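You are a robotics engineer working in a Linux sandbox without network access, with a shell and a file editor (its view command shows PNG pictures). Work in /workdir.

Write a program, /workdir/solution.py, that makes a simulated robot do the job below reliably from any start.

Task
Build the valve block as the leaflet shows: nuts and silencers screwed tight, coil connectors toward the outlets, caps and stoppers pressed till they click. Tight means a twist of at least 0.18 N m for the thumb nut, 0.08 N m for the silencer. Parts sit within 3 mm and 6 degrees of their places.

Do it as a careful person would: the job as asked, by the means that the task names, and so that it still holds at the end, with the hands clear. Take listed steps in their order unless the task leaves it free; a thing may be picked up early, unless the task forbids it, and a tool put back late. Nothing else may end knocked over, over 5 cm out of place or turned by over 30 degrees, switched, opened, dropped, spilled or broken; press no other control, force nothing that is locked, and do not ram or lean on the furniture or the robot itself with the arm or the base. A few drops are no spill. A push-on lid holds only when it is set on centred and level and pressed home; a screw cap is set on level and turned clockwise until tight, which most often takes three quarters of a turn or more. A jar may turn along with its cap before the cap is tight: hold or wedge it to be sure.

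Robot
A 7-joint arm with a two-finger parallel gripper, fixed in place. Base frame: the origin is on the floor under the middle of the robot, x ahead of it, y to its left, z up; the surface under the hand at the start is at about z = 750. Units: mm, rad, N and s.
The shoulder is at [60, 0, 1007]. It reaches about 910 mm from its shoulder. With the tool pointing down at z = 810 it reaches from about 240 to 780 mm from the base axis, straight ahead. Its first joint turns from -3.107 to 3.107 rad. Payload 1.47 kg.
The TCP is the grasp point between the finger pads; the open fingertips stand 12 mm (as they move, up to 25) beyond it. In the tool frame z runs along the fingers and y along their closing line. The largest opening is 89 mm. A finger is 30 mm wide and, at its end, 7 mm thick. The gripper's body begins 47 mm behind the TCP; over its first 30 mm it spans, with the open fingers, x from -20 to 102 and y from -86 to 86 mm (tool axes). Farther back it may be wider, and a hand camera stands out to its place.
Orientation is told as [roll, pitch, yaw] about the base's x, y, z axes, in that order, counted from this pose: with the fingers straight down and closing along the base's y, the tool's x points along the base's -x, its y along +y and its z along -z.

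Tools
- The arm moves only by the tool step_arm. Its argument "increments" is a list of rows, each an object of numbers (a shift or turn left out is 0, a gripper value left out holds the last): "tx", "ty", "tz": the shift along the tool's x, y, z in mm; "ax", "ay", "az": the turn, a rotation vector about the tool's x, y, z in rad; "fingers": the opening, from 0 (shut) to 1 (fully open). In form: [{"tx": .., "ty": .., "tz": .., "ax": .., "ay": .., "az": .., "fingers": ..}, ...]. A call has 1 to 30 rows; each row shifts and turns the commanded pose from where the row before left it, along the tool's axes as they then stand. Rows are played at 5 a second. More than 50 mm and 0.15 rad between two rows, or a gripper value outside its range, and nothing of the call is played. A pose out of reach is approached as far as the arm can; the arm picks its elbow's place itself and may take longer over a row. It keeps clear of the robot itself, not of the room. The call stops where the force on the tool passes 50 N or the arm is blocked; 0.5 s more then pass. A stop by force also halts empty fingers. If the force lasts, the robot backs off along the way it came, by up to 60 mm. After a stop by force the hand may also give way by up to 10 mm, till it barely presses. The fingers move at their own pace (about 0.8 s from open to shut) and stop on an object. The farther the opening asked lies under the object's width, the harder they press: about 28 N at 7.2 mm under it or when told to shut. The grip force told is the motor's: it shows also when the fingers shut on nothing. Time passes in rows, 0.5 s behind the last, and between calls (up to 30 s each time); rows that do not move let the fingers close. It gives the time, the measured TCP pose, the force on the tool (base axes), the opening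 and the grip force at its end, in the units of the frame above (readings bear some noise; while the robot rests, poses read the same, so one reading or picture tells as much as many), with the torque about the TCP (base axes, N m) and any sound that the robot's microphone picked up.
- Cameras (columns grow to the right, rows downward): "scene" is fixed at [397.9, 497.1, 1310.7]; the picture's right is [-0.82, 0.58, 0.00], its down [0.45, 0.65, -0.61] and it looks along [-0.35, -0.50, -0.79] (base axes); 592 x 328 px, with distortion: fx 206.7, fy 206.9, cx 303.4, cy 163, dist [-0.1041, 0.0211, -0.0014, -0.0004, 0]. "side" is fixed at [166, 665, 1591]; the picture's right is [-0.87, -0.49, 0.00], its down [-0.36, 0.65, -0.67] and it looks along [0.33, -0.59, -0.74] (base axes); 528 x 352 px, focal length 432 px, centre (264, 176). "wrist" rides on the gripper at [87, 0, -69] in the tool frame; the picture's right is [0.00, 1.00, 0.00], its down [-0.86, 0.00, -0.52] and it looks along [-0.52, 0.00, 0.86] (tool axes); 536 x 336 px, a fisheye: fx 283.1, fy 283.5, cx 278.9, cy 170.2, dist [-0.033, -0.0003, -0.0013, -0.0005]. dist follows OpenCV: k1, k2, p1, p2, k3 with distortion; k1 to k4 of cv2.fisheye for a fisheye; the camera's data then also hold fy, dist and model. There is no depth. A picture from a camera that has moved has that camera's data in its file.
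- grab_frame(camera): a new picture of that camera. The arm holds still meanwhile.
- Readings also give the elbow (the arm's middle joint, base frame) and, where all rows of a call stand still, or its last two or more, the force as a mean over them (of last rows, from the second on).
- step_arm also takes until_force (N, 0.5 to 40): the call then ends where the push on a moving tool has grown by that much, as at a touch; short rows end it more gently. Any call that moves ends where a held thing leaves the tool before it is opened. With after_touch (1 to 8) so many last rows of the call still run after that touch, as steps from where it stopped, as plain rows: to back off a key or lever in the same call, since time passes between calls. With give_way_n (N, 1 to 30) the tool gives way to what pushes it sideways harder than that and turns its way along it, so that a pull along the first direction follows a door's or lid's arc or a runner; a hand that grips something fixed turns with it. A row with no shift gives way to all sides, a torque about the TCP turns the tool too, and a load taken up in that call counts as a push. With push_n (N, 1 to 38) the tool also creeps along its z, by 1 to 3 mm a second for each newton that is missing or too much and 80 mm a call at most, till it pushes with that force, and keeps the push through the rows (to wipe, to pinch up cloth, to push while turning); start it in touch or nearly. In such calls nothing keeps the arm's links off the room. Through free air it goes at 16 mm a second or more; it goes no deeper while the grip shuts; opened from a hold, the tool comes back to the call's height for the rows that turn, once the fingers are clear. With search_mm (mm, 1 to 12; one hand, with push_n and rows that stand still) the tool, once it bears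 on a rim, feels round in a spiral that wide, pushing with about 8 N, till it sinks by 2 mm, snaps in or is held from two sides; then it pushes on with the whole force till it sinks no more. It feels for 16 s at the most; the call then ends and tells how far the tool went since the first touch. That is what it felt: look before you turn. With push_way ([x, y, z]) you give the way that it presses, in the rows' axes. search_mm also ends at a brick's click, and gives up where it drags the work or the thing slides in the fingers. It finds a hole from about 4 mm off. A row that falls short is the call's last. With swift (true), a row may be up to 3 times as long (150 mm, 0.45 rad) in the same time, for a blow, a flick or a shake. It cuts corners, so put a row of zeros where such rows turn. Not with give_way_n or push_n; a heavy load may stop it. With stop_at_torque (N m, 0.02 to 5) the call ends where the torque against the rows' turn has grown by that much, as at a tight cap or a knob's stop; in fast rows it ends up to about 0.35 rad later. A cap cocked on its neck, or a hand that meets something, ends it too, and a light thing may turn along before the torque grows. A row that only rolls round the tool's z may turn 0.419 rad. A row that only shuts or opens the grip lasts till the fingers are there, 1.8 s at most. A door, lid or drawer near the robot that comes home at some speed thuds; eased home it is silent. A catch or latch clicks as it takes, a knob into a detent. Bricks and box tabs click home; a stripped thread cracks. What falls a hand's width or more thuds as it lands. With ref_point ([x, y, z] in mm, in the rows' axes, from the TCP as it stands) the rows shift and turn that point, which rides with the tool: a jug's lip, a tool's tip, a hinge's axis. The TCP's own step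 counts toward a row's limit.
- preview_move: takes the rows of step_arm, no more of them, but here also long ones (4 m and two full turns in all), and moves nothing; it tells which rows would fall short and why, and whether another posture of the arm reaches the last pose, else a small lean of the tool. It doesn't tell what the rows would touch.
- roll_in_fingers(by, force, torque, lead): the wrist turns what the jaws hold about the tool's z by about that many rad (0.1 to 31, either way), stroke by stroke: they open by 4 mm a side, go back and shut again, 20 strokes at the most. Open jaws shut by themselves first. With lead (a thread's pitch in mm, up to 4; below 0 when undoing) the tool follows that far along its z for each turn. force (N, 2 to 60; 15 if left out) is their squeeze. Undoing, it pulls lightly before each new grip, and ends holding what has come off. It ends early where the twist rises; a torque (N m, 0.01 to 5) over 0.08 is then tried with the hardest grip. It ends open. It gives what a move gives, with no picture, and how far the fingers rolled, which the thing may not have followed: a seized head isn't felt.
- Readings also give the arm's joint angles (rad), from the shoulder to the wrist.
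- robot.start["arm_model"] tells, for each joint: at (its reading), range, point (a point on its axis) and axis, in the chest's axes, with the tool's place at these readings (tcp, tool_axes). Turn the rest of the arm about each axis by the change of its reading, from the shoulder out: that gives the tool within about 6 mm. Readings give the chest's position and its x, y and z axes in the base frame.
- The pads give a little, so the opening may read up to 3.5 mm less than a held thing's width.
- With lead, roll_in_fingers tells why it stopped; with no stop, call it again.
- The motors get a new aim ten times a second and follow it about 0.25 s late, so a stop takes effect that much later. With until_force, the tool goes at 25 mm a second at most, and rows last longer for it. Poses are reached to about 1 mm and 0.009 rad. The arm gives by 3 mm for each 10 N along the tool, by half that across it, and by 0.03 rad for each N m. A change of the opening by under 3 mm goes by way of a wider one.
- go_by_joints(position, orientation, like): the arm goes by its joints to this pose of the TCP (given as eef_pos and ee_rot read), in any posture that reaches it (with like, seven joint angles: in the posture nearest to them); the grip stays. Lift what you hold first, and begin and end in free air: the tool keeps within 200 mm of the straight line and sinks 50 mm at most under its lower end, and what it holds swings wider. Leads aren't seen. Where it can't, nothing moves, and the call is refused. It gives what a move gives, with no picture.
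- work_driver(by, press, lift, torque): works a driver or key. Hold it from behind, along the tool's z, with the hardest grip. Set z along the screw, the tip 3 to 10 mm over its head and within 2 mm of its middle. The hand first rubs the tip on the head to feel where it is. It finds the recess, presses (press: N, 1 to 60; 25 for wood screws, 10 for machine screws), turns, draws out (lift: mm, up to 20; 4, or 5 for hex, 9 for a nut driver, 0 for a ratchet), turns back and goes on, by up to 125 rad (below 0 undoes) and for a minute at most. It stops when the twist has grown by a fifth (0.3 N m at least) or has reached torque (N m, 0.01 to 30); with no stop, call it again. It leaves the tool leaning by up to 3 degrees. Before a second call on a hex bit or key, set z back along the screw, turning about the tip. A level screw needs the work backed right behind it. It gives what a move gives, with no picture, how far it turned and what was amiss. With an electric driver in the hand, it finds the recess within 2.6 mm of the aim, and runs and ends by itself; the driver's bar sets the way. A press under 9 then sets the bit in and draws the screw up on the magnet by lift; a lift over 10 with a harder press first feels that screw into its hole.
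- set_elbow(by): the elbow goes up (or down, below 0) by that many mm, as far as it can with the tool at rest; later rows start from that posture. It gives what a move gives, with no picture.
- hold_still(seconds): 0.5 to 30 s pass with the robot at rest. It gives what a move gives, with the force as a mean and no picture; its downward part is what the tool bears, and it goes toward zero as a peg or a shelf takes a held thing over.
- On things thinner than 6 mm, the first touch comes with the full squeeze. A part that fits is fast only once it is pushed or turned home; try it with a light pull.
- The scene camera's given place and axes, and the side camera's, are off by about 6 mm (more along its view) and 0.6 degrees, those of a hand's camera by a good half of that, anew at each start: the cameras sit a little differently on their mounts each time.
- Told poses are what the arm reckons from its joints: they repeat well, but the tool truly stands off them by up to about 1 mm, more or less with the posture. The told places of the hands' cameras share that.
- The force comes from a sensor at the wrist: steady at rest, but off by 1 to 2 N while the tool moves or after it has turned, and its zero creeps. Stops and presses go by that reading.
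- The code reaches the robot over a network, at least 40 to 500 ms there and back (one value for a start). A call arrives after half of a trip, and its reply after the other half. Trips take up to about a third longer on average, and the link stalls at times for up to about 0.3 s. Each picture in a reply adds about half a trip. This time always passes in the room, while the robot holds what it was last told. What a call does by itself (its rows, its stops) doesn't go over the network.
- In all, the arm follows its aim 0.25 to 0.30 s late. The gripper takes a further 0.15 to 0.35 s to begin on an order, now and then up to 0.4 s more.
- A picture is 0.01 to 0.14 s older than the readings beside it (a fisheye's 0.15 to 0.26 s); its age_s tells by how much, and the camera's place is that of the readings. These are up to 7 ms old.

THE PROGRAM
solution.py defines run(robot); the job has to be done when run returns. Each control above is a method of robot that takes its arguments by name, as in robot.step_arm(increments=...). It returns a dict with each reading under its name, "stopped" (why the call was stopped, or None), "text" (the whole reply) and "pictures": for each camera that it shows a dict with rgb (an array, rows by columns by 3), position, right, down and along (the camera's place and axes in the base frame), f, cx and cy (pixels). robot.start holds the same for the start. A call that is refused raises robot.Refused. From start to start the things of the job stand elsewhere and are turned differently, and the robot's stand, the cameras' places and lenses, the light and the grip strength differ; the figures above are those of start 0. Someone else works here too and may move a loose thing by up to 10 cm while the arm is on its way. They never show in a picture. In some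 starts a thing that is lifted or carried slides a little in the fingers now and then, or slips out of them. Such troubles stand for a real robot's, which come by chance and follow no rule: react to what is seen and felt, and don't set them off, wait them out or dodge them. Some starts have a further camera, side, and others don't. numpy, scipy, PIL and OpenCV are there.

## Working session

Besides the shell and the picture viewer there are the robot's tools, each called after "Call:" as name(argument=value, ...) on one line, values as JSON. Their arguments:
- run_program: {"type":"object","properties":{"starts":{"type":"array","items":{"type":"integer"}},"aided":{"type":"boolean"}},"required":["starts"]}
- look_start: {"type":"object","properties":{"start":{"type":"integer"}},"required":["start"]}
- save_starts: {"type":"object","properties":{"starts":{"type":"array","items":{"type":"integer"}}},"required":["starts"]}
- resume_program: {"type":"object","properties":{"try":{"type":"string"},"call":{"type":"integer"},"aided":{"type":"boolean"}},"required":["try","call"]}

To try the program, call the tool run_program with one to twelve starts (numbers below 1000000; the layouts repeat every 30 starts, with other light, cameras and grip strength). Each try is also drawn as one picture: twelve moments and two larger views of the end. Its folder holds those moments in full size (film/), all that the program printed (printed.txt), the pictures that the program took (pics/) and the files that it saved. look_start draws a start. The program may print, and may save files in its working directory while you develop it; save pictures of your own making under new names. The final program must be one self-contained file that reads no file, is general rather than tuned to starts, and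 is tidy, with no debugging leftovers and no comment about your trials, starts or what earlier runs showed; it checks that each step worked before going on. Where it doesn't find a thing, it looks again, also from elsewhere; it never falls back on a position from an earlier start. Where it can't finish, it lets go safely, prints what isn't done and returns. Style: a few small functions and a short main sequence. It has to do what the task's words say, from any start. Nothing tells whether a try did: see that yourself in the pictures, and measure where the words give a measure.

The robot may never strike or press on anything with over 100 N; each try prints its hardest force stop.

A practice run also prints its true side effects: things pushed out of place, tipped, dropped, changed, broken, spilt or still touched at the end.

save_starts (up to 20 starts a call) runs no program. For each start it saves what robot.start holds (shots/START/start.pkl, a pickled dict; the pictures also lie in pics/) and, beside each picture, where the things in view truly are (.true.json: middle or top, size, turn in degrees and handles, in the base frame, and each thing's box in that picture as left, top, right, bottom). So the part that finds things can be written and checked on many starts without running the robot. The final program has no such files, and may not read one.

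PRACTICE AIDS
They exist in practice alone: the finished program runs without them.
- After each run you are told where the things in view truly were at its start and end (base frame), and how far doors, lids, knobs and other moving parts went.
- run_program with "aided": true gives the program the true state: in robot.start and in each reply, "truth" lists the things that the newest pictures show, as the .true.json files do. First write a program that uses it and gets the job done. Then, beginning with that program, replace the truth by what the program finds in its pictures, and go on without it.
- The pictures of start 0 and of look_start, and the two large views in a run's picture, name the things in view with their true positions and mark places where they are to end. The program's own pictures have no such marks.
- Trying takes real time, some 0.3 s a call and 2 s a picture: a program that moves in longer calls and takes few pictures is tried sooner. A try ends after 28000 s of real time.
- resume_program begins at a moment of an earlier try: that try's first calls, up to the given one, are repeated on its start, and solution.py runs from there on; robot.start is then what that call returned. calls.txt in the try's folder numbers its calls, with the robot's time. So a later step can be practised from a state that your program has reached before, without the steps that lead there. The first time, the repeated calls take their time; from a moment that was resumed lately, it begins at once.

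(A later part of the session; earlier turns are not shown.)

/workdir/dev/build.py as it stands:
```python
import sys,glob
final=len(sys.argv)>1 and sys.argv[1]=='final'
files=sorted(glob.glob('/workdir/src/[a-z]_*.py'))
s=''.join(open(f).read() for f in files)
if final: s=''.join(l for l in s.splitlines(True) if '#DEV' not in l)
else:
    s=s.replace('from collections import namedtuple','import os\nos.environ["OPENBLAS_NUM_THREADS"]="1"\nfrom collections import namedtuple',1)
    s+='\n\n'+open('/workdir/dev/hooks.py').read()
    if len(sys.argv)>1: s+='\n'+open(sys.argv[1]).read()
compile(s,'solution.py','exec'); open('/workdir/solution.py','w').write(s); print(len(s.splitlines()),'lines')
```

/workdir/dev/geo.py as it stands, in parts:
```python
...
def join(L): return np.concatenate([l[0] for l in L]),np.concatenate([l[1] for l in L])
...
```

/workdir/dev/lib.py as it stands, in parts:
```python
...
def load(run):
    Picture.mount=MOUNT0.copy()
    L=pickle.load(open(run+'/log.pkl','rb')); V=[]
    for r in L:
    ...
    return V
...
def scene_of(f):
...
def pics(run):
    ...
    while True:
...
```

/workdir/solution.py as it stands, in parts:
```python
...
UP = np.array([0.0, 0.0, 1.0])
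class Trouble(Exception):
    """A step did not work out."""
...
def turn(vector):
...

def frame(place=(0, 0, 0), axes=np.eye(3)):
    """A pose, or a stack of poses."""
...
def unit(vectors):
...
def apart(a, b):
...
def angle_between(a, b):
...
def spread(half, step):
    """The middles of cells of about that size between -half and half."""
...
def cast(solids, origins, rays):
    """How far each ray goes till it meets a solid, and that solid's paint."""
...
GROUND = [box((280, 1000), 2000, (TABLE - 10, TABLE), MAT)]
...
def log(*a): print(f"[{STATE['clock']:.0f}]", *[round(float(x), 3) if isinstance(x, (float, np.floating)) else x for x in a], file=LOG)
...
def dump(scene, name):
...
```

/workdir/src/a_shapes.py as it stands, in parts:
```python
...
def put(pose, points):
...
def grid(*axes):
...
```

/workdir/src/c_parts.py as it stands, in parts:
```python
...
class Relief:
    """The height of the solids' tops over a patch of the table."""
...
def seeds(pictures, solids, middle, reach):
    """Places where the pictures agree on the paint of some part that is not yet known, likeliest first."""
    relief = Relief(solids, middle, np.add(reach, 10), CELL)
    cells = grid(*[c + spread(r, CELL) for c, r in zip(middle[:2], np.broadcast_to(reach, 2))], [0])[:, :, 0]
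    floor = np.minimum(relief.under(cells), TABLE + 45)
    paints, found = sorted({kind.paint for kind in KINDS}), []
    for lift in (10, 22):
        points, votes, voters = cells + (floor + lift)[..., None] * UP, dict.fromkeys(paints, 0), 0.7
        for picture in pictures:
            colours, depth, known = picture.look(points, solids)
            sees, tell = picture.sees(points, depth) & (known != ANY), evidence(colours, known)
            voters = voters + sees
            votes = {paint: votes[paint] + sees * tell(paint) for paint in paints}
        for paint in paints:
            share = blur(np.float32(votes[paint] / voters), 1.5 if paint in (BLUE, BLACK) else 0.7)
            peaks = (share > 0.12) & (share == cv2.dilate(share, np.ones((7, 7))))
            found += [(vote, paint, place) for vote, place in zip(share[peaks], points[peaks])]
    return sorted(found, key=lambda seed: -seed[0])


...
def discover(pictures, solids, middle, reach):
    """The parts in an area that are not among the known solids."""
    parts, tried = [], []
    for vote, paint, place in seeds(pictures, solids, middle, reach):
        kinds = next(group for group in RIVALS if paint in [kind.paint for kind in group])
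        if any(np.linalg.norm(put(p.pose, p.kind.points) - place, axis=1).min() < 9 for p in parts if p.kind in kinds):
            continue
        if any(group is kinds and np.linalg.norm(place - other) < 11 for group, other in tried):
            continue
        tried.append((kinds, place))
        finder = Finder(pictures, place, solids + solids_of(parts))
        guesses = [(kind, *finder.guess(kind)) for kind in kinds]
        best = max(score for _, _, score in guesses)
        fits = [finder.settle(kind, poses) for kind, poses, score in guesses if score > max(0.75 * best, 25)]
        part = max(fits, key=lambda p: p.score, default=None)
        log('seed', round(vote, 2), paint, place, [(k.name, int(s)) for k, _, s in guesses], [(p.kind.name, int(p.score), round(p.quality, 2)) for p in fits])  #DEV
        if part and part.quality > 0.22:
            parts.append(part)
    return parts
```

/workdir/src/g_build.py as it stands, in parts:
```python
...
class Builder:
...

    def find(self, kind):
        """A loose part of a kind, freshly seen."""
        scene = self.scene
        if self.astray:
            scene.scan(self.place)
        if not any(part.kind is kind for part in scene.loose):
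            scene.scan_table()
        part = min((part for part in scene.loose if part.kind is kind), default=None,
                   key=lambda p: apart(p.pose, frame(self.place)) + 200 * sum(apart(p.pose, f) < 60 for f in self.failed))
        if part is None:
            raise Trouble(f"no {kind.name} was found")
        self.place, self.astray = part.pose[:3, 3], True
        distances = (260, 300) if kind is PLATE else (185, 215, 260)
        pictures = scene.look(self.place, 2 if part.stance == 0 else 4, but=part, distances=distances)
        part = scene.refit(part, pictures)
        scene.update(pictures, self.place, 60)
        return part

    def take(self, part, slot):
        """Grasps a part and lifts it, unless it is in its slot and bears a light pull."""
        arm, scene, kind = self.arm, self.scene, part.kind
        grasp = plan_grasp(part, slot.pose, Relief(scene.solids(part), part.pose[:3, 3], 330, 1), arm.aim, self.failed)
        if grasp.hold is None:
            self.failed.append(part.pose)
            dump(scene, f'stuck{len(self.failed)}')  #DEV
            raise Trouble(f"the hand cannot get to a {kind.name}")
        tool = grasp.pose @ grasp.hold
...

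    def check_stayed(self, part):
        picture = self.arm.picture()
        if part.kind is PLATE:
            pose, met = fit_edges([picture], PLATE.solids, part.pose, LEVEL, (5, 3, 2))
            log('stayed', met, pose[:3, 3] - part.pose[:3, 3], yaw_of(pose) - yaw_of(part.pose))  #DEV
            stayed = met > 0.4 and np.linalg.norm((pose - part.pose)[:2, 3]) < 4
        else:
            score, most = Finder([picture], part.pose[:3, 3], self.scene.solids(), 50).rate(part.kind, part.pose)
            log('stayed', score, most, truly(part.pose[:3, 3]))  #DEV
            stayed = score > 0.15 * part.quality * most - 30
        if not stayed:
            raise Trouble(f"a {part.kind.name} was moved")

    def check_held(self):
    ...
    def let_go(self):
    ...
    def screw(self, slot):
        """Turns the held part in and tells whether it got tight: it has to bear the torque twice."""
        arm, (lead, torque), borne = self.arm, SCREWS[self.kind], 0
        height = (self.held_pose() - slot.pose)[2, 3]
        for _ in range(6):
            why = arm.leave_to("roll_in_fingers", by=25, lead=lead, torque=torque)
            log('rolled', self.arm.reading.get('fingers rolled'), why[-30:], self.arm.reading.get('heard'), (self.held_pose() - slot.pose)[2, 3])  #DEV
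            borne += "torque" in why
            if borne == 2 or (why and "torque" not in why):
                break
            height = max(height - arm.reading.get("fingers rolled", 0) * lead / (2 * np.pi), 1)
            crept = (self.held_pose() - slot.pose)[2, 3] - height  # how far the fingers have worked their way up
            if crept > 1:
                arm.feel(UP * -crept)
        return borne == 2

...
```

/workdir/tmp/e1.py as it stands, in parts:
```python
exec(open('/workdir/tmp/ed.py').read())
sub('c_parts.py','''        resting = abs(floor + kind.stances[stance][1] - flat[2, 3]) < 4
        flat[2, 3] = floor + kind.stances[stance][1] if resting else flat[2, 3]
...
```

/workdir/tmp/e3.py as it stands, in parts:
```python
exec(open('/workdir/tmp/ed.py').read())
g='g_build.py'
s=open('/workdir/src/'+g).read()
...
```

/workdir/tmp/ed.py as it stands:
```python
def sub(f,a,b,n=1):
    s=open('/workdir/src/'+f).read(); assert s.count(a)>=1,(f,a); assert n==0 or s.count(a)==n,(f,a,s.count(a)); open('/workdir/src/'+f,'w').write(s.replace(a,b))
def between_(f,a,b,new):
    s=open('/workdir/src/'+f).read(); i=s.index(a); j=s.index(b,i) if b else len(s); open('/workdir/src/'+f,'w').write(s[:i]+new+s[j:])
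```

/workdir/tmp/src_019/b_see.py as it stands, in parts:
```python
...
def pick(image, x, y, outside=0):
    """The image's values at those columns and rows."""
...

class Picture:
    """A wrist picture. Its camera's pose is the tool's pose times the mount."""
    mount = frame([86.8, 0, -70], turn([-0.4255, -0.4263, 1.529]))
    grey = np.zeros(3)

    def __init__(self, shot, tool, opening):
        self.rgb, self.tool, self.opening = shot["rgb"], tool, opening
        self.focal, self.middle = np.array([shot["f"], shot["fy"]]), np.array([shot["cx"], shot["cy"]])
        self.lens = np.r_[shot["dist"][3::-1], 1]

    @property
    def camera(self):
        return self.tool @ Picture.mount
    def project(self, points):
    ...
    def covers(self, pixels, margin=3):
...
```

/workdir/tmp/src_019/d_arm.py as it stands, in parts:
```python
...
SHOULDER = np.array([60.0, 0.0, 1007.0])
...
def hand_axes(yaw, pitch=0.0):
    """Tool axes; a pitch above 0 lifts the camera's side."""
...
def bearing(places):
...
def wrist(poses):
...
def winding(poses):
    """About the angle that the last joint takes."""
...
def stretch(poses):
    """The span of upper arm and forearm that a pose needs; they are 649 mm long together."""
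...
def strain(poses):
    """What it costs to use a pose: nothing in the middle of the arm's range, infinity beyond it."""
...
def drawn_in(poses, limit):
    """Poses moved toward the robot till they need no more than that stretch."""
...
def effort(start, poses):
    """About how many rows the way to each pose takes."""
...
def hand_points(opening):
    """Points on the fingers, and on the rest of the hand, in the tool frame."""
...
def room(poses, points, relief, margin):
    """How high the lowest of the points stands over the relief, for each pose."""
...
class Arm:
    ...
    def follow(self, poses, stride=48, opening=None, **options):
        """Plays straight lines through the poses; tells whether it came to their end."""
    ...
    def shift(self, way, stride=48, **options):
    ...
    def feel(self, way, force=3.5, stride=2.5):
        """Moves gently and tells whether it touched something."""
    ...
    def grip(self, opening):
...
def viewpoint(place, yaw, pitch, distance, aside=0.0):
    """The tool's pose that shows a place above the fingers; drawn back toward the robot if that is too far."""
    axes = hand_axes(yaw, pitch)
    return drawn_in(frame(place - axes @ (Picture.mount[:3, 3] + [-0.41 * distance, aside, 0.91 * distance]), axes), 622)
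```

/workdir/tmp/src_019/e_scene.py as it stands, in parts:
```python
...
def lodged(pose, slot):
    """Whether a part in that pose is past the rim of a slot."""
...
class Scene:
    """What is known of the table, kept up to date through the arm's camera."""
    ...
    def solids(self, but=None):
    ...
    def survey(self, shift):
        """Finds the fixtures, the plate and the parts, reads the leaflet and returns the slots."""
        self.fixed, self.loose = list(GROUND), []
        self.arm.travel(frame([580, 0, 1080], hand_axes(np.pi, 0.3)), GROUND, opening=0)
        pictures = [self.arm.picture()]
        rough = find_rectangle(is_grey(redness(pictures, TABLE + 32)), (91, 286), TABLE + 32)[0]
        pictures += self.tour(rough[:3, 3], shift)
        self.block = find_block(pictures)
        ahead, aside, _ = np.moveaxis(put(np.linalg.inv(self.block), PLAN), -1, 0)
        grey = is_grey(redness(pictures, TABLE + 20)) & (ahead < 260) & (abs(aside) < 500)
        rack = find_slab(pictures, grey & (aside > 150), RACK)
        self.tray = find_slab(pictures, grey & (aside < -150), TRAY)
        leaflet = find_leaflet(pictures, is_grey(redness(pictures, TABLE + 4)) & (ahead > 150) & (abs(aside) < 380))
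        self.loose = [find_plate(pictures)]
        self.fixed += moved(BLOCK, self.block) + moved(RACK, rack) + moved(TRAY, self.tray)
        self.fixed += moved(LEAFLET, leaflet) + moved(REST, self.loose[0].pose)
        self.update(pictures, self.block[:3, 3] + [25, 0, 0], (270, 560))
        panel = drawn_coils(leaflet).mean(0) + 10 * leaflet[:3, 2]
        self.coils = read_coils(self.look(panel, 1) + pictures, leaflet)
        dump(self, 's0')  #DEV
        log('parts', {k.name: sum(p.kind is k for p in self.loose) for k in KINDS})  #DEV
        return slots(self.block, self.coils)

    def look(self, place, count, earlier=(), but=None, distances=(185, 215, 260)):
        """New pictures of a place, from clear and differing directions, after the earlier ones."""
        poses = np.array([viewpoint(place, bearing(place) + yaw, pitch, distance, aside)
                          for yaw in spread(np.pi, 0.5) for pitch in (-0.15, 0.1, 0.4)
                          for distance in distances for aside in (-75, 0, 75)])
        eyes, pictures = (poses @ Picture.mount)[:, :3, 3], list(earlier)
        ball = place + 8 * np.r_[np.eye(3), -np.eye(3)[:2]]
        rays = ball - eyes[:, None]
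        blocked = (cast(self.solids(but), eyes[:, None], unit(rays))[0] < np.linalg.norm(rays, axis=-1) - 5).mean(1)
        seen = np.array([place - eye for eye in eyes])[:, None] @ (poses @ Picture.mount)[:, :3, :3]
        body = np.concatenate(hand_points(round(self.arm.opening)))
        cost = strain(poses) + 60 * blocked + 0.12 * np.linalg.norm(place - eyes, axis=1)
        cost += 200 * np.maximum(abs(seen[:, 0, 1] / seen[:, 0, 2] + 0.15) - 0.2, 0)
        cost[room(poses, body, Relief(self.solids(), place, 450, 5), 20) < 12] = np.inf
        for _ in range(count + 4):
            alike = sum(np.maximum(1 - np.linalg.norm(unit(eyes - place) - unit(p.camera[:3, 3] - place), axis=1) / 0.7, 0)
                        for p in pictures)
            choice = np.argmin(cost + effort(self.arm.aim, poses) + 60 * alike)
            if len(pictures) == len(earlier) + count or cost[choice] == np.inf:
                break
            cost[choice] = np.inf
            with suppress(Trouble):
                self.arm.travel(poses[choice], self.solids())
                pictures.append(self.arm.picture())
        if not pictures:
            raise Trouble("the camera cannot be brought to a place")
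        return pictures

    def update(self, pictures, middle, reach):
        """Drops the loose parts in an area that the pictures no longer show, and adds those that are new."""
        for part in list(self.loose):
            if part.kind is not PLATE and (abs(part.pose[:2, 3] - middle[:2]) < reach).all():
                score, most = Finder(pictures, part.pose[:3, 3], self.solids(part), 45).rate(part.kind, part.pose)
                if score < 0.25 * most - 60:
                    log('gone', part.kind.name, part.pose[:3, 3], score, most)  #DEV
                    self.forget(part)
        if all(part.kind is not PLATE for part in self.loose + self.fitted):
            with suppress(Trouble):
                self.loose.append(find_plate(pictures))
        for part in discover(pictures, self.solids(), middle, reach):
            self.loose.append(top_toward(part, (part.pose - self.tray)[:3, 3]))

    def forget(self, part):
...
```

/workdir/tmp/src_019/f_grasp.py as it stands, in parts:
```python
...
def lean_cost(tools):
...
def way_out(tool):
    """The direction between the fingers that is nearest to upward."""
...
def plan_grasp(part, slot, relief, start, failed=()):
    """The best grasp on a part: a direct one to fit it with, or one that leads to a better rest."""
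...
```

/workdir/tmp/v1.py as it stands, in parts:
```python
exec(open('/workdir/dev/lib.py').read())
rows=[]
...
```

View /workdir/tmp/v1.png

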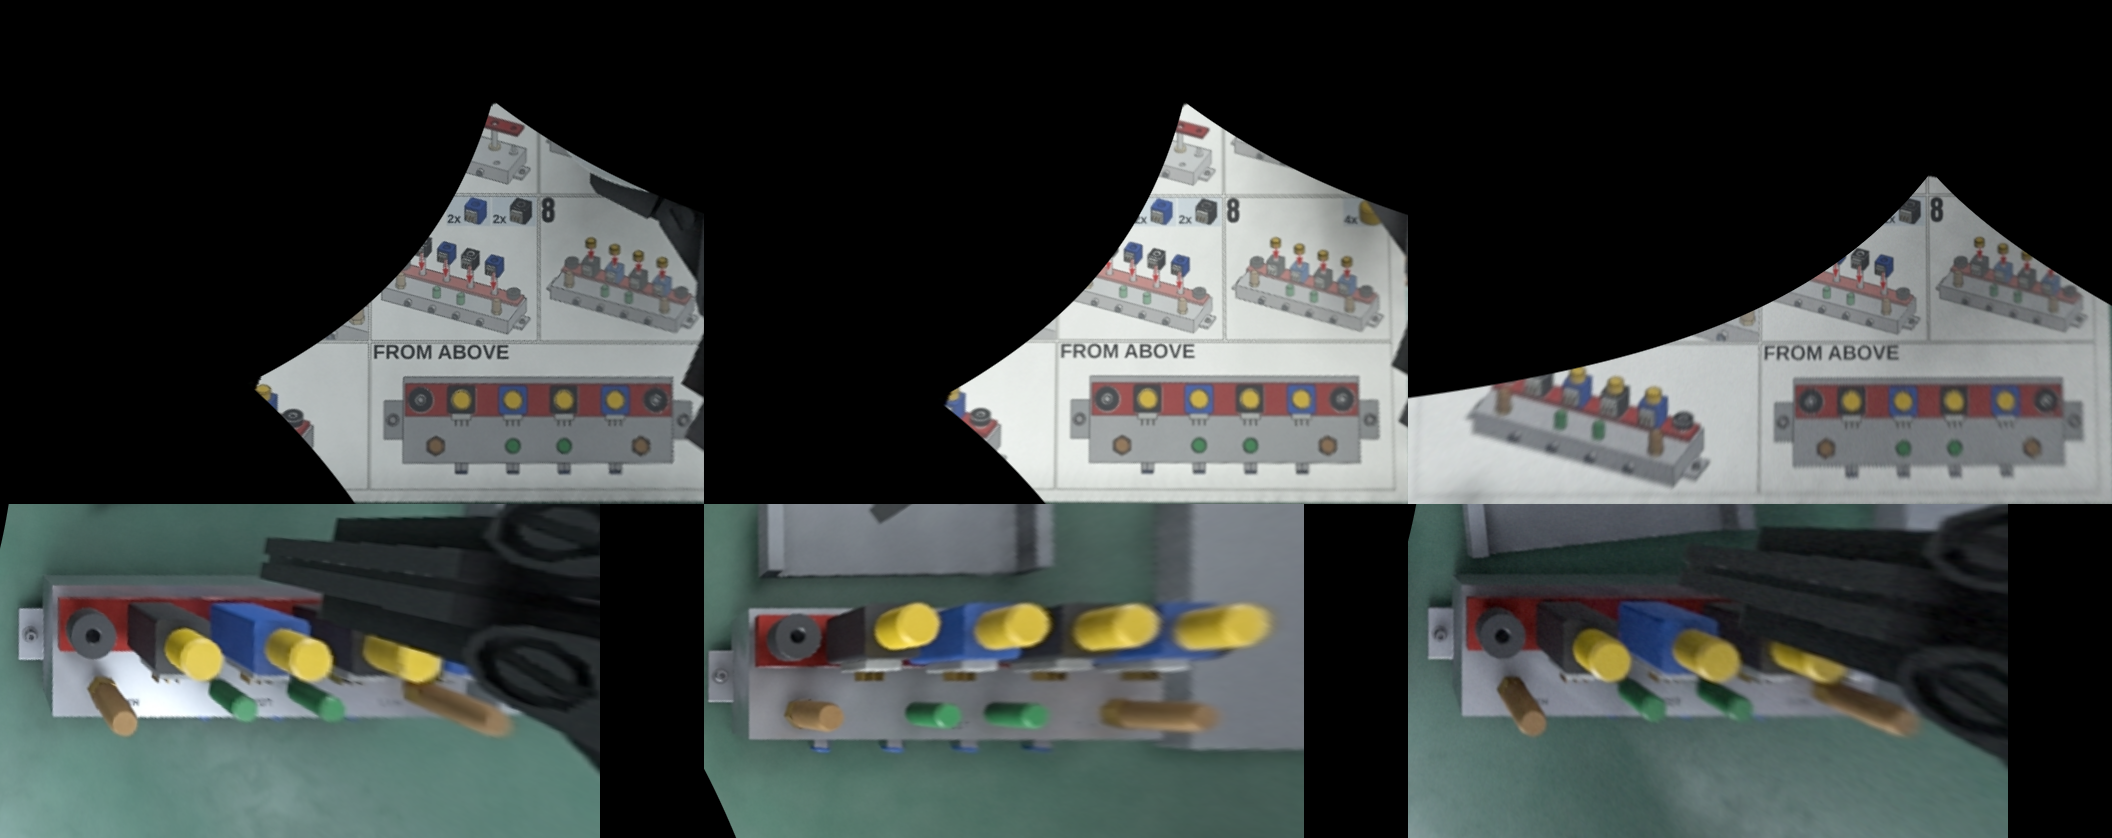

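```bash
cd /workdir; python3 - <<'E'
import pickle,glob,collections
C=collections.defaultdict(list)
for f in sorted(glob.glob('runs/0*/s0.pkl')):
    c=pickle.load(open(f,'rb')).get('coils')
    if c: C[''.join('B' if 'blue' in k else 'k' for k in c)].append(int(f.split('start')[1].split('/')[0])%30)
print({k:sorted(set(v)) for k,v in C.items()})
E
```

```text
{'BkBk': [0, 1, 2, 3, 4, 6, 7, 8, 9, 10, 11, 12, 13, 14, 15, 16, 17, 18, 19, 20, 22, 23, 24, 25, 26, 28, 29]}
```

```bash
cd /workdir; cat > tmp/v2.py <<'E'
exec(open('/workdir/dev/lib.py').read())
run='runs/023_start174'; V=pics(run); fixed,block,_,loose=scene_of(run+'/s0.pkl')
L=[x for x in fixed if abs(x.half[1]-210.5)<.1][-1].pose
pts=put(L,grid(np.arange(150,-152,-0.42),np.arange(211,-211,-0.42),[0])[:,:,0])
best=np.full(pts.shape[:2],1e9); out=np.zeros(pts.shape,np.uint8)
for v in V:
    if not v.covers(v.project(pts[::60,::60])).any(): continue
    p=v.project(pts); r=pts-v.camera[:3,3]; d=np.linalg.norm(r,axis=-1); c=d/np.maximum(-(r@L[:3,2])/d,1e-3)
    ok=v.covers(p)&(c<best)&~((p[...,1]>190)&(abs(p[...,0]-280)<150))
    out[ok]=pick((255*(v.rgb[...,::-1]/255.)**0.7).astype(np.uint8),p[...,0],p[...,1])[ok]; best[ok]=c[ok]
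cv2.imwrite('tmp/v2.png',out)
E
python3 tmp/v2.py && echo ok
```

```text
ok
```

View /workdir/tmp/v2.png

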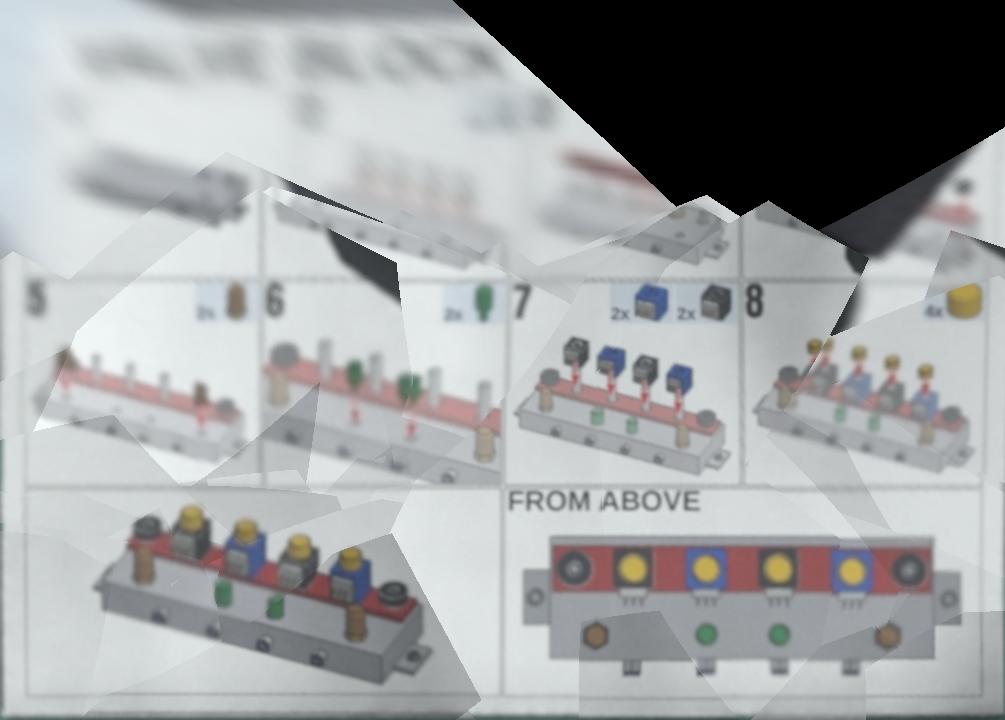

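```bash
cd /workdir; python3 dev/build.py final; awk 'length>120{print FILENAME": "FNR": "length": "$0}' solution.py; python3 -m pyflakes solution.py 2>&1 | head; python3 - <<'E'
import re,ast
s=open('solution.py').read(); t=ast.parse(s)
names=set()
for n in ast.walk(t):
    if isinstance(n,(ast.FunctionDef,ast.ClassDef)): names.add(n.name)
    if isinstance(n,ast.Name) and isinstance(n.ctx,ast.Store): names.add(n.id)
    if isinstance(n,ast.arg): names.add(n.arg)
    if isinstance(n,ast.Attribute) and isinstance(n.ctx,ast.Store): names.add(n.attr)
print([n for n in names if len(re.findall(r'\b'+n+r'\b',s))<2])
for f in ast.walk(t):
    if isinstance(f,ast.FunctionDef):
        st={n.id for n in ast.walk(f) if isinstance(n,ast.Name) and isinstance(n.ctx,ast.Store)}|{a.arg for a in f.args.args}
        ld={n.id for n in ast.walk(f) if isinstance(n,ast.Name) and isinstance(n.ctx,ast.Load)}
        if st-ld-{'_','self'}: print(f.name,st-ld-{'_'})
        if f.end_lineno-f.lineno>24: print('long',f.name,f.end_lineno-f.lineno)
print(re.findall(r'\b(?:log|dump|trace|keep|truly|note_hold)\(.*',s))
E
grep -n "#" solution.py | grep -v "# ----" | cut -c1-170
```

```text
1562 lines
solution.py: 852: 122:     span, wound, radius = stretch(poses), abs(winding(poses)), np.linalg.norm((wrist(poses) - SHOULDER)[..., :2], axis=-1)
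solution.py: 860: 125:         poses = frame(unit((SHOULDER - wrist(poses)) * [1, 1, 0]) * np.maximum(stretch(poses) - limit, 0)[..., None]) @ poses
solution.py: 1004: 121:     return drawn_in(frame(place - axes @ (Picture.mount[:3, 3] + [-0.41 * distance, aside, 0.91 * distance]), axes), 622)
solution.py: 1031: 122:     return part and apart(part.pose, slot.pose) < 4.5 and (part.kind.round or angle_between(part.pose, slot.pose) < 0.065)
solution.py: 1092: 123:             alike = sum(np.maximum(1 - np.linalg.norm(unit(eyes - place) - unit(p.camera[:3, 3] - place), axis=1) / 0.7, 0)
solution.py: 1230: 123:             detours.append((np.where(drop < 9, 50 + 90 * regrasps + 0.4 * height * drop + lean_cost(tools), np.inf), rest))
solution.py: 1348: 122:                    key=lambda p: apart(p.pose, frame(self.place)) + 200 * sum(apart(p.pose, f) < 60 for f in self.failed))
python3.13: No module named pyflakes
['run']
long fit_edges 27
discover {'vote'}
long judge 25
long look 26
long take 27
['log(colours + 4), -1, 0)']
189:# A fixture's frame lies in its top face, x away from the robot.
259:SCREWS = {NUT: (1.25, 0.24), SILENCER: (0.91, 0.12)}  # lead in mm, torque in N m
334:# Each paint, relative to the fixtures' grey: a line of hues from ... to, its width, a range of brightness.
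1009:Slot = namedtuple("Slot", "kind pose entry inside")  # heights over the seat: on the rim, and surely past the rim
1175:# A hold is the tool's pose in a part's frame. A rest is a part's pose on a floor at z = 0.
1179:GAPS = [(6, 4, 0), (4.5, 2, 6), (3, 1, 16), (2, 0, 35)]  # room beside the part, margin to other things, cost
1329:        self.kind = self.grasp = None  # what the fingers hold, and how
1330:        self.place, self.astray = None, False  # where the part in work was last, and whether it has left from there
1331:        self.failed = []  # poses at which something went wrong
1376:        off = np.linalg.solve(tool, arm.pose)[:3, 3] * [1, 0, 1]  # the pads draw the part into their middle
1473:        held, self.arm.clicked = self.held_pose(), True  # a catch that bears a pull has taken
1488:            crept = (self.held_pose() - slot.pose)[2, 3] - height  # how far the fingers have worked their way up
1555:            if len(done) in (len(plan) - len(BORES), len(plan)):  # before the caps cover the coils, and at the end
```

```bash
cd /workdir; cat > tmp/e4.py <<'E'
exec(open('/workdir/tmp/ed.py').read())
sub('d_arm.py','''    span, wound, radius = stretch(poses), abs(winding(poses)), np.linalg.norm((wrist(poses) - SHOULDER)[..., :2], axis=-1)
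''','''    span, wound = stretch(poses), abs(winding(poses))
    radius = np.linalg.norm((wrist(poses) - SHOULDER)[..., :2], axis=-1)
''')
sub('d_arm.py','''        poses = frame(unit((SHOULDER - wrist(poses)) * [1, 1, 0]) * np.maximum(stretch(poses) - limit, 0)[..., None]) @ poses
''','''        inward = unit((SHOULDER - wrist(poses)) * [1, 1, 0])
        poses = frame(inward * np.maximum(stretch(poses) - limit, 0)[..., None]) @ poses
''')
sub('d_arm.py','''    axes = hand_axes(yaw, pitch)
    return drawn_in(frame(place - axes @ (Picture.mount[:3, 3] + [-0.41 * distance, aside, 0.91 * distance]), axes), 622)
''','''    axes, ahead = hand_axes(yaw, pitch), Picture.mount[:3, 3] + [-0.41 * distance, aside, 0.91 * distance]
    return drawn_in(frame(place - axes @ ahead, axes), 622)
''')
sub('e_scene.py','''    return part and apart(part.pose, slot.pose) < 4.5 and (part.kind.round or angle_between(part.pose, slot.pose) < 0.065)
''','''    near = part is not None and apart(part.pose, slot.pose) < 4.5
    return near and (part.kind.round or angle_between(part.pose, slot.pose) < 0.065)
''')
s=open('/workdir/src/e_scene.py').read()
a=s.index('    def look(self, place'); b=s.index('    def update(self')
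s=s[:a]+'''    def viewpoints(self, place, but, distances):
        """Poses from which to look at a place, the way that each looks, and what each costs."""
        poses = np.array([viewpoint(place, bearing(place) + yaw, pitch, distance, aside)
                          for yaw in spread(np.pi, 0.5) for pitch in (-0.15, 0.1, 0.4)
                          for distance in distances for aside in (-75, 0, 75)])
        cameras, body = poses @ Picture.mount, np.concatenate(hand_points(round(self.arm.opening)))
        eyes = cameras[:, None, :3, 3]
        rays, seen = place + 8 * np.r_[np.eye(3), -np.eye(3)[:2]] - eyes, ((place - eyes) @ cameras[:, :3, :3])[:, 0]
        blocked = (cast(self.solids(but), eyes, unit(rays))[0] < np.linalg.norm(rays, axis=-1) - 5).mean(1)
        cost = strain(poses) + 60 * blocked + 0.12 * np.linalg.norm(seen, axis=1)
        cost += 200 * np.maximum(abs(seen[:, 1] / seen[:, 2] + 0.15) - 0.2, 0)
        cost[room(poses, body, Relief(self.solids(), place, 450, 5), 20) < 12] = np.inf
        return poses, unit(place - eyes[:, 0]), cost

    def look(self, place, count, earlier=(), but=None, distances=(185, 215, 260)):
        """New pictures of a place, from clear and differing directions, after the earlier ones."""
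        (poses, ways, cost), pictures = self.viewpoints(place, but, distances), list(earlier)
        for _ in range(count + 4):
            alike = sum(np.maximum(1 - np.linalg.norm(ways - unit(place - p.camera[:3, 3]), axis=1) / 0.7, 0)
                        for p in pictures)
            choice = np.argmin(cost + effort(self.arm.aim, poses) + 60 * alike)
            if len(pictures) == len(earlier) + count or cost[choice] == np.inf:
                break
            cost[choice] = np.inf
            with suppress(Trouble):
                self.arm.travel(poses[choice], self.solids())
                pictures.append(self.arm.picture())
        if not pictures:
            raise Trouble("the camera cannot be brought to a place")
        return pictures

'''+s[b:]
s=s.replace('''        self.fixed, self.loose = list(GROUND), []
        self.arm.travel''','''        self.fixed, self.loose, Picture.mount = list(GROUND), [], MOUNT
        self.arm.travel''')
open('/workdir/src/e_scene.py','w').write(s)
sub('b_see.py','''class Picture:
    """A wrist picture. Its camera's pose is the tool's pose times the mount."""
    mount = frame([86.8, 0, -70], turn([-0.4255, -0.4263, 1.529]))
    grey = np.zeros(3)
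''','''MOUNT = frame([86.8, 0, -70], turn([-0.4255, -0.4263, 1.529]))  # the wrist camera in the tool frame, roughly


class Picture:
    """A wrist picture. The camera's exact mount and its tone of grey are measured anew at each survey."""
    mount, grey = MOUNT, np.zeros(3)
''')
sub('f_grasp.py','''            detours.append((np.where(drop < 9, 50 + 90 * regrasps + 0.4 * height * drop + lean_cost(tools), np.inf), rest))
''','''            detour = 50 + 90 * regrasps + 0.4 * height * drop + lean_cost(tools)
            detours.append((np.where(drop < 9, detour, np.inf), rest))
''')
sub('c_parts.py','return sorted(found, key=lambda seed: -seed[0])','return [seed[1:] for seed in sorted(found, key=lambda seed: -seed[0])]')
sub('c_parts.py','for vote, paint, place in seeds(','for paint, place in seeds(')
sub('c_parts.py',"log('seed', round(vote, 2), paint,","log('seed', paint,")
sub('c_parts.py','''"""Places where the pictures agree on the paint of some part that is not yet known, likeliest first."""''','''"""Paints and places where the pictures agree on some part that is not yet known, likeliest first."""''')
g='g_build.py'
sub(g,'''        part = min((part for part in scene.loose if part.kind is kind), default=None,
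                   key=lambda p: apart(p.pose, frame(self.place)) + 200 * sum(apart(p.pose, f) < 60 for f in self.failed))
''','''        part = min((part for part in scene.loose if part.kind is kind), key=self.bother, default=None)
''')
sub(g,'''    def find(self, kind):''','''    def bother(self, part):
        """Near parts are taken first, and those that gave trouble last."""
        return apart(part.pose, frame(self.place)) + 200 * sum(apart(part.pose, pose) < 60 for pose in self.failed)

    def find(self, kind):''')
s=open('/workdir/src/'+g).read()
a=s.index('    def take(self, part, slot)'); b=s.index('    def check_stayed')
s=s[:a]+'''    def approach(self, part, tool, opening):
        """Brings the open fingers round a part and returns the way out."""
        arm, tips = self.arm, put(tool, hand_points(round(opening))[0])[:, 2].min()
        way = way_out(tool) * (put(part.pose, part.kind.points)[:, 2].max() + 14 - tips) / way_out(tool)[2]
        arm.travel(frame(way) @ tool, self.scene.solids(), opening=opening, then=[tool])
        self.scene.forget(part)
        self.check_stayed(part)
        if all(arm.feel(tool[:3, 3] - arm.aim[:3, 3], stride=4) and apart(arm.pose, tool) > 2.5 for _ in range(2)):
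            log('met at', arm.pose[:3, 3] - tool[:3, 3])  #DEV
            arm.shift(way)
            raise Trouble(f"the fingers met something on their way to a {part.kind.name}")
        return way

    def take(self, part, slot):
        """Grasps a part and lifts it, unless it is in its slot and bears a light pull."""
        arm, scene, kind = self.arm, self.scene, part.kind
        grasp = plan_grasp(part, slot.pose, Relief(scene.solids(part), part.pose[:3, 3], 330, 1), arm.aim, self.failed)
        if grasp.hold is None:
            self.failed.append(part.pose)
            dump(scene, f'stuck{len(self.failed)}')  #DEV
            raise Trouble(f"the hand cannot get to a {kind.name}")
        tool = grasp.pose @ grasp.hold
        log('grasp', kind.name, 'cost', grasp.cost, 'w', grasp.width, grasp.opening, 'direct', grasp.direct, 'lean', np.degrees(np.arccos(-np.clip(tool[2, 2], -1, 1))) * np.sign(tool[2, 0]), 'stretch', float(stretch(tool)), 'wind', float(winding(tool)))  #DEV
        self.failed.append(tool)
        way = self.approach(part, tool, grasp.opening)
        arm.grip(0)
        log('gripped', arm.opening, 'off', arm.pose[:3, 3] - tool[:3, 3])  #DEV
        off = np.linalg.solve(tool, arm.pose)[:3, 3] * [1, 0, 1]  # the pads draw the part into their middle
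        self.kind, self.grasp = kind, grasp._replace(hold=grasp.hold @ frame(off))
        self.check_held()
        self.failed.pop()
        caught = lodged(part.pose, slot) and arm.feel(UP * slot.entry, 6, 2)
        if lodged(part.pose, slot): log('pulled', caught, arm.pose[:3, 3] - tool[:3, 3])  #DEV
        arm.follow([tool if caught else frame(way) @ arm.aim], 12)
        self.check_held()
        if caught and not grasp.direct:
            self.let_go()
            raise Trouble(f"a {kind.name} is stuck")

'''+s[b:]
open('/workdir/src/'+g,'w').write(s)
E
python3 tmp/e4.py && python3 dev/build.py final && awk 'length>120{print FNR": "length}' solution.py; cat > tmp/v3.py <<'E'
# old and new Scene.look must choose the same poses
import pickle,types,glob,numpy as np
def env(d):
    g={'log':lambda *a:None,'trace':lambda *a:None}
    for f in sorted(glob.glob(d+'/[a-y]_*.py')): exec(compile(open(f).read(),f,'exec'),g)
    return g
res=[]
for d in ('tmp/src_019','src'):
    g=env(d); D=pickle.load(open('runs/023_start174/s0.pkl','rb')); K={k.name:k for k in g['KINDS']+[g['PLATE']]}
    class A:
        aim=g['frame']([500,0,950],g['hand_axes'](3.0)); opening=30; L=[]
        def travel(s,p,so): s.aim=p; s.L.append(p)
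        def picture(s): return types.SimpleNamespace(camera=s.aim@g['Picture'].mount)
    sc=g['Scene'](A()); sc.fixed=[g['Solid'](*s) for s in D['fixed']]; sc.loose=[g['Part'](K[p[0]],*p[1:]) for p in D['loose']]
    for p in sc.loose[:8]: sc.look(p.pose[:3,3],3,but=p)
    res.append(np.array(A.L))
print(res[0].shape,abs(res[0]-res[1]).max())
E
python3 tmp/v3.py
```

```text
1579 lines
(24, 4, 4) 141.75107942125015
```

```bash
cd /workdir; cat >> tmp/v3.py <<'E'
print(np.round(abs(res[0]-res[1]).max((1,2)),1))
globals().update({k:v for k,v in g.items() if not k.startswith('__')})
self=sc; worst=0
for but in sc.loose[:8]:
    place=but.pose[:3,3]; poses,ways,c=sc.viewpoints(place,but,(185,215,260))
    eyes=(poses @ Picture.mount)[:, :3, 3]
    ball = place + 8 * np.r_[np.eye(3), -np.eye(3)[:2]]
    rays = ball - eyes[:, None]
    blocked = (cast(self.solids(but), eyes[:, None], unit(rays))[0] < np.linalg.norm(rays, axis=-1) - 5).mean(1)
    seen = np.array([place - eye for eye in eyes])[:, None] @ (poses @ Picture.mount)[:, :3, :3]
    body = np.concatenate(hand_points(round(self.arm.opening)))
    cost = strain(poses) + 60 * blocked + 0.12 * np.linalg.norm(place - eyes, axis=1)
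    cost += 200 * np.maximum(abs(seen[:, 0, 1] / seen[:, 0, 2] + 0.15) - 0.2, 0)
    cost[room(poses, body, Relief(self.solids(), place, 450, 5), 20) < 12] = np.inf
    ok=np.isfinite(c); assert (ok==np.isfinite(cost)).all(); worst=max(worst,abs(c[ok]-cost[ok]).max())
print('worst cost difference',worst)
E
python3 tmp/v3.py
```

```text
(24, 4, 4) 141.75107942125015
[  0.    0.    0.    0.    0.    0.    0.    0.    0.    0.  141.8 128.9
   3.6  63.1  81.2  49.8  83.3   7.7  41.1 121.8 139.4  49.9  59.4 128.2]
worst cost difference 2.842170943040401e-14
```

```bash
cd /workdir; cat > tmp/x_deny.py <<'E'
_sits = sits; DENIED = {}
def sits(part, slot):
    n = DENIED[slot.kind.name] = DENIED.get(slot.kind.name, 0) + 1
    return n > 3 and _sits(part, slot)
E
python3 dev/build.py tmp/x_deny.py
```

```text
1653 lines
```

Call:
run_program(starts=[136,185], aided=true)

```text
start 136: the program ran to its end; ended at 1691 s after 852 calls; force stops 0; side effects: none; picture: runs/024_start136/film.png
truly, at the start (base frame, mm): valve cartridge middle [719.0, 271.0, 784.0], turned 69.0 degrees; solenoid coil middle [438.0, -191.0, 765.0], turned 6.0 degrees; valve cartridge middle [765.0, 334.0, 784.0], turned 56.0 degrees; solenoid coil middle [535.0, -77.0, 781.0], turned 167.0 degrees; valve cartridge middle [698.0, 529.0, 784.0], turned -84.0 degrees; solenoid coil middle [475.0, -111.0, 781.0], turned 73.0 degrees; valve cartridge middle [366.0, 172.0, 784.0], turned -155.0 degrees; solenoid coil middle [725.0, -139.0, 765.0], turned 130.0 degrees; retaining plate middle [662.0, 130.0, 769.0], turned -91.0 degrees; coil cap middle [609.0, -39.0, 757.0], turned -180.0 degrees; coil cap middle [623.0, -307.0, 760.0], turned -4.0 degrees; coil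 cap middle [580.0, -336.0, 757.0], turned 0.0 degrees; coil cap middle [484.0, -340.0, 757.0], turned -50.0 degrees; thumb nut middle [517.0, 461.0, 782.0], turned 78.0 degrees; silencer middle [730.0, 450.0, 768.0], turned 169.0 degrees; test port stopper middle [727.0, 131.0, 767.0], turned -125.0 degrees
truly, at the end (base frame, mm): valve cartridge middle [566.0, 73.0, 798.0], turned -22.0 degrees; solenoid coil middle [560.0, 181.0, 807.0], turned -90.0 degrees; valve cartridge middle [566.0, 127.0, 798.0], turned 44.0 degrees; solenoid coil middle [560.0, 127.0, 807.0], turned -90.0 degrees; valve cartridge middle [566.0, 181.0, 798.0], turned -120.0 degrees; solenoid coil middle [560.0, 73.0, 807.0], turned -90.0 degrees; valve cartridge middle [566.0, 19.0, 798.0], turned 70.0 degrees; solenoid coil middle [560.0, 19.0, 807.0], turned -88.0 degrees; retaining plate middle [566.0, 101.0, 789.0], turned -90.0 degrees; coil cap middle [566.0, 19.0, 830.0], turned -172.0 degrees; coil cap middle [566.0, 73.0, 830.0], turned -96.0 degrees; coil cap middle [566.0, 127.0, 830.0], turned 45.0 degrees; coil cap middle [566.0, 181.0, 830.0], turned 10.0 degrees; thumb nut middle [566.0, 224.0, 800.0], turned 152.0 degrees; silencer middle [518.0, 208.0, 795.0], turned 135.0 degrees; test port stopper middle [518.0, 127.0, 785.0], turned -39.0 degrees
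The valve block is built.

start 185: the program ran to its end; ended at 1799 s after 702 calls; force stops 0; side effects: none; picture: runs/024_start185/film.png
truly, at the start (base frame, mm): valve cartridge middle [504.0, 569.0, 784.0], turned 146.0 degrees; solenoid coil middle [496.0, -352.0, 765.0], turned 109.0 degrees; valve cartridge middle [716.0, 435.0, 784.0], turned -8.0 degrees; solenoid coil middle [619.0, -234.0, 781.0], turned 23.0 degrees; valve cartridge middle [454.0, 438.0, 784.0], turned -37.0 degrees; solenoid coil middle [433.0, -132.0, 765.0], turned -137.0 degrees; valve cartridge middle [739.0, 26.0, 784.0], turned -92.0 degrees; solenoid coil middle [510.0, -244.0, 781.0], turned -175.0 degrees; retaining plate middle [660.0, 100.0, 769.0], turned -90.0 degrees; coil cap middle [607.0, -8.0, 757.0], turned 51.0 degrees; coil cap middle [590.0, -99.0, 773.0], turned 105.0 degrees; coil cap middle [458.0, -29.0, 757.0], turned -2.0 degrees; coil cap middle [716.0, -199.0, 757.0], turned -110.0 degrees; thumb nut middle [527.0, 373.0, 782.0], turned 108.0 degrees; silencer middle [731.0, 313.0, 768.0], turned -64.0 degrees; test port stopper middle [376.0, 246.0, 767.0], turned 3.0 degrees
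truly, at the end (base frame, mm): valve cartridge middle [566.0, 181.0, 798.0], turned 94.0 degrees; solenoid coil middle [561.0, 181.0, 807.0], turned -90.0 degrees; valve cartridge middle [566.0, 127.0, 798.0], turned -74.0 degrees; solenoid coil middle [560.0, 19.0, 807.0], turned -90.0 degrees; valve cartridge middle [566.0, 73.0, 798.0], turned -151.0 degrees; solenoid coil middle [560.0, 73.0, 807.0], turned -90.0 degrees; valve cartridge middle [566.0, 19.0, 798.0], turned -144.0 degrees; solenoid coil middle [560.0, 126.0, 807.0], turned -90.0 degrees; retaining plate middle [567.0, 100.0, 789.0], turned -90.0 degrees; coil cap middle [566.0, 19.0, 830.0], turned 51.0 degrees; coil cap middle [566.0, 127.0, 830.0], turned 118.0 degrees; coil cap middle [566.0, 73.0, 830.0], turned -46.0 degrees; coil cap middle [566.0, 181.0, 830.0], turned -42.0 degrees; thumb nut middle [566.0, 224.0, 800.0], turned -126.0 degrees; silencer middle [518.0, -8.0, 795.0], turned -50.0 degrees; test port stopper middle [518.0, 73.0, 785.0], turned 85.0 degrees
The valve block is built.
```

```bash
cd /workdir; for s in 136 185; do grep -E "TROUBLE|\] pulled|\] rest|\] pressed" runs/024_start$s/log.txt | sed 's/TROUBLE //; s/ lean.*//; s/\] rest.*/] rest/; s/\(pressed [^ ]*\) .*\] /\1 /; s/\(pulled [A-Za-z]*\) .*/\1/' | tr '\n' ';' | cut -c1-1100; echo; grep -E "^\[[0-9]+\] rolled" runs/024_start$s/log.txt | awk '{printf "%.1f%s(%.1f) ", $3, ($0 ~ /torque/ ? "T" : ""), $NF}'; echo; done
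```

```text
[175] rest;[233] rest;[872] rest;[1024] pressed -3.6 True;[1058] rest;[1091] rest;[1131] pressed -3.2 True;[1158] the fingers do not hold the blue coil;[1260] rest;[1455] pressed -4.4 True;[1498] rest;[1539] rest;[1578] pressed -3.8 True;[1615] pressed -3.5 True;[1656] pressed -4.1 True;

19.2(7.0) 15.5(4.1) 0.3T(1.2) 0.0T(0.8) 19.0(6.2) 14.8T(2.3) 0.0T(1.2) 18.3T(7.2) 0.0T(1.5) 17.8T(1.1) 0.0T(1.1) 
[224] rest;[821] rest;[1134] pressed 0.0 True;[1188] rest;[1250] pressed 0.3 True;[1588] pressed -0.7 True;[1654] pressed -0.4 True;[1705] pressed -0.4 True;[1754] pressed -0.4 True;

19.2(2.5) 14.8T(-2.8) 0.0T(-2.8) 19.0(2.2) 14.8T(-2.3) 0.0T(-2.4) 18.3T(-1.9) 0.0T(-1.9) 18.1T(-0.6) 0.0T(-0.7) 
```

```bash
cd /workdir; cat > tmp/e5.py <<'E'
exec(open('/workdir/tmp/ed.py').read())
g='g_build.py'
sub(g,'(2 * np.pi), 1)','(2 * np.pi), 1.5)')
sub(g,'# how far the fingers have worked their way up','# the fingers work their way along the part')
sub(g,'if crept > 1:','if abs(crept) > 1:')
E
python3 tmp/e5.py; sed -i 's/n > 3/n > 4/' tmp/x_deny.py; python3 dev/build.py tmp/x_deny.py
```

```text
1653 lines
```

Call:
run_program(starts=[185,201], aided=true)

```text
start 185: the program ran to its end; ended at 2211 s after 922 calls; force stops 0; side effects: none; picture: runs/025_start185/film.png
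truly, at the start (base frame, mm): valve cartridge middle [504.0, 569.0, 784.0], turned 146.0 degrees; solenoid coil middle [496.0, -352.0, 765.0], turned 109.0 degrees; valve cartridge middle [716.0, 435.0, 784.0], turned -8.0 degrees; solenoid coil middle [619.0, -234.0, 781.0], turned 23.0 degrees; valve cartridge middle [454.0, 438.0, 784.0], turned -37.0 degrees; solenoid coil middle [433.0, -132.0, 765.0], turned -137.0 degrees; valve cartridge middle [739.0, 26.0, 784.0], turned -92.0 degrees; solenoid coil middle [510.0, -244.0, 781.0], turned -175.0 degrees; retaining plate middle [660.0, 100.0, 769.0], turned -90.0 degrees; coil cap middle [607.0, -8.0, 757.0], turned 51.0 degrees; coil cap middle [590.0, -99.0, 773.0], turned 105.0 degrees; coil cap middle [458.0, -29.0, 757.0], turned -2.0 degrees; coil cap middle [716.0, -199.0, 757.0], turned -110.0 degrees; thumb nut middle [527.0, 373.0, 782.0], turned 108.0 degrees; silencer middle [731.0, 313.0, 768.0], turned -64.0 degrees; test port stopper middle [376.0, 246.0, 767.0], turned 3.0 degrees
truly, at the end (base frame, mm): valve cartridge middle [566.0, 181.0, 798.0], turned 93.0 degrees; solenoid coil middle [560.0, 181.0, 807.0], turned -90.0 degrees; valve cartridge middle [566.0, 127.0, 798.0], turned -80.0 degrees; solenoid coil middle [560.0, 19.0, 807.0], turned -89.0 degrees; valve cartridge middle [566.0, 73.0, 798.0], turned -74.0 degrees; solenoid coil middle [560.0, 73.0, 807.0], turned -90.0 degrees; valve cartridge middle [566.0, 19.0, 798.0], turned 152.0 degrees; solenoid coil middle [561.0, 127.0, 807.0], turned -90.0 degrees; retaining plate middle [567.0, 100.0, 789.0], turned -90.0 degrees; coil cap middle [566.0, 19.0, 830.0], turned 52.0 degrees; coil cap middle [566.0, 127.0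, 830.0], turned 119.0 degrees; coil cap middle [566.0, 73.0, 830.0], turned -70.0 degrees; coil cap middle [566.0, 181.0, 830.0], turned -43.0 degrees; thumb nut middle [566.0, 224.0, 800.0], turned 47.0 degrees; silencer middle [518.0, -8.0, 795.0], turned -61.0 degrees; test port stopper middle [518.0, 73.0, 785.0], turned 85.0 degrees
The valve block is built.

start 201: the program ran to its end; ended at 1900 s after 971 calls; force stops 0; side effects: none; picture: runs/025_start201/film.png
truly, at the start (base frame, mm): valve cartridge middle [573.0, 440.0, 784.0], turned -53.0 degrees; solenoid coil middle [771.0, -403.0, 765.0], turned 150.0 degrees; valve cartridge middle [716.0, 178.0, 784.0], turned 52.0 degrees; solenoid coil middle [625.0, -324.0, 781.0], turned 48.0 degrees; valve cartridge middle [757.0, 435.0, 784.0], turned 95.0 degrees; solenoid coil middle [803.0, -321.0, 765.0], turned 145.0 degrees; valve cartridge middle [451.0, 220.0, 784.0], turned 163.0 degrees; solenoid coil middle [702.0, -445.0, 765.0], turned -134.0 degrees; retaining plate middle [704.0, 4.0, 769.0], turned -94.0 degrees; coil cap middle [667.0, -165.0, 757.0], turned -177.0 degrees; coil cap middle [773.0, -52.0, 757.0], turned 118.0 degrees; coil cap middle [499.0, -336.0, 757.0], turned -18.0 degrees; coil cap middle [595.0, -418.0, 757.0], turned 3.0 degrees; thumb nut middle [608.0, 390.0, 782.0], turned 180.0 degrees; silencer middle [501.0, 354.0, 768.0], turned -147.0 degrees; test port stopper middle [513.0, 10.0, 767.0], turned 8.0 degrees
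truly, at the end (base frame, mm): valve cartridge middle [616.0, 27.0, 798.0], turned -120.0 degrees; solenoid coil middle [611.0, 80.0, 807.0], turned -90.0 degrees; valve cartridge middle [616.0, -81.0, 798.0], turned -64.0 degrees; solenoid coil middle [610.0, -81.0, 807.0], turned -90.0 degrees; valve cartridge middle [616.0, 81.0, 798.0], turned 83.0 degrees; solenoid coil middle [611.0, -27.0, 807.0], turned -90.0 degrees; valve cartridge middle [616.0, -27.0, 798.0], turned 163.0 degrees; solenoid coil middle [611.0, 27.0, 807.0], turned -90.0 degrees; retaining plate middle [617.0, 0.0, 789.0], turned -90.0 degrees; coil cap middle [616.0, -81.0, 830.0], turned 92.0 degrees; coil cap middle [616.0, -27.0, 830.0], turned 171.0 degrees; coil cap middle [616.0, 27.0, 830.0], turned -16.0 degrees; coil cap middle [616.0, 81.0, 830.0], turned 102.0 degrees; thumb nut middle [616.0, 124.0, 800.0], turned 55.0 degrees; silencer middle [568.0, 108.0, 795.0], turned -170.0 degrees; test port stopper middle [568.0, 27.0, 785.0], turned 77.0 degrees
The valve block is built.
```

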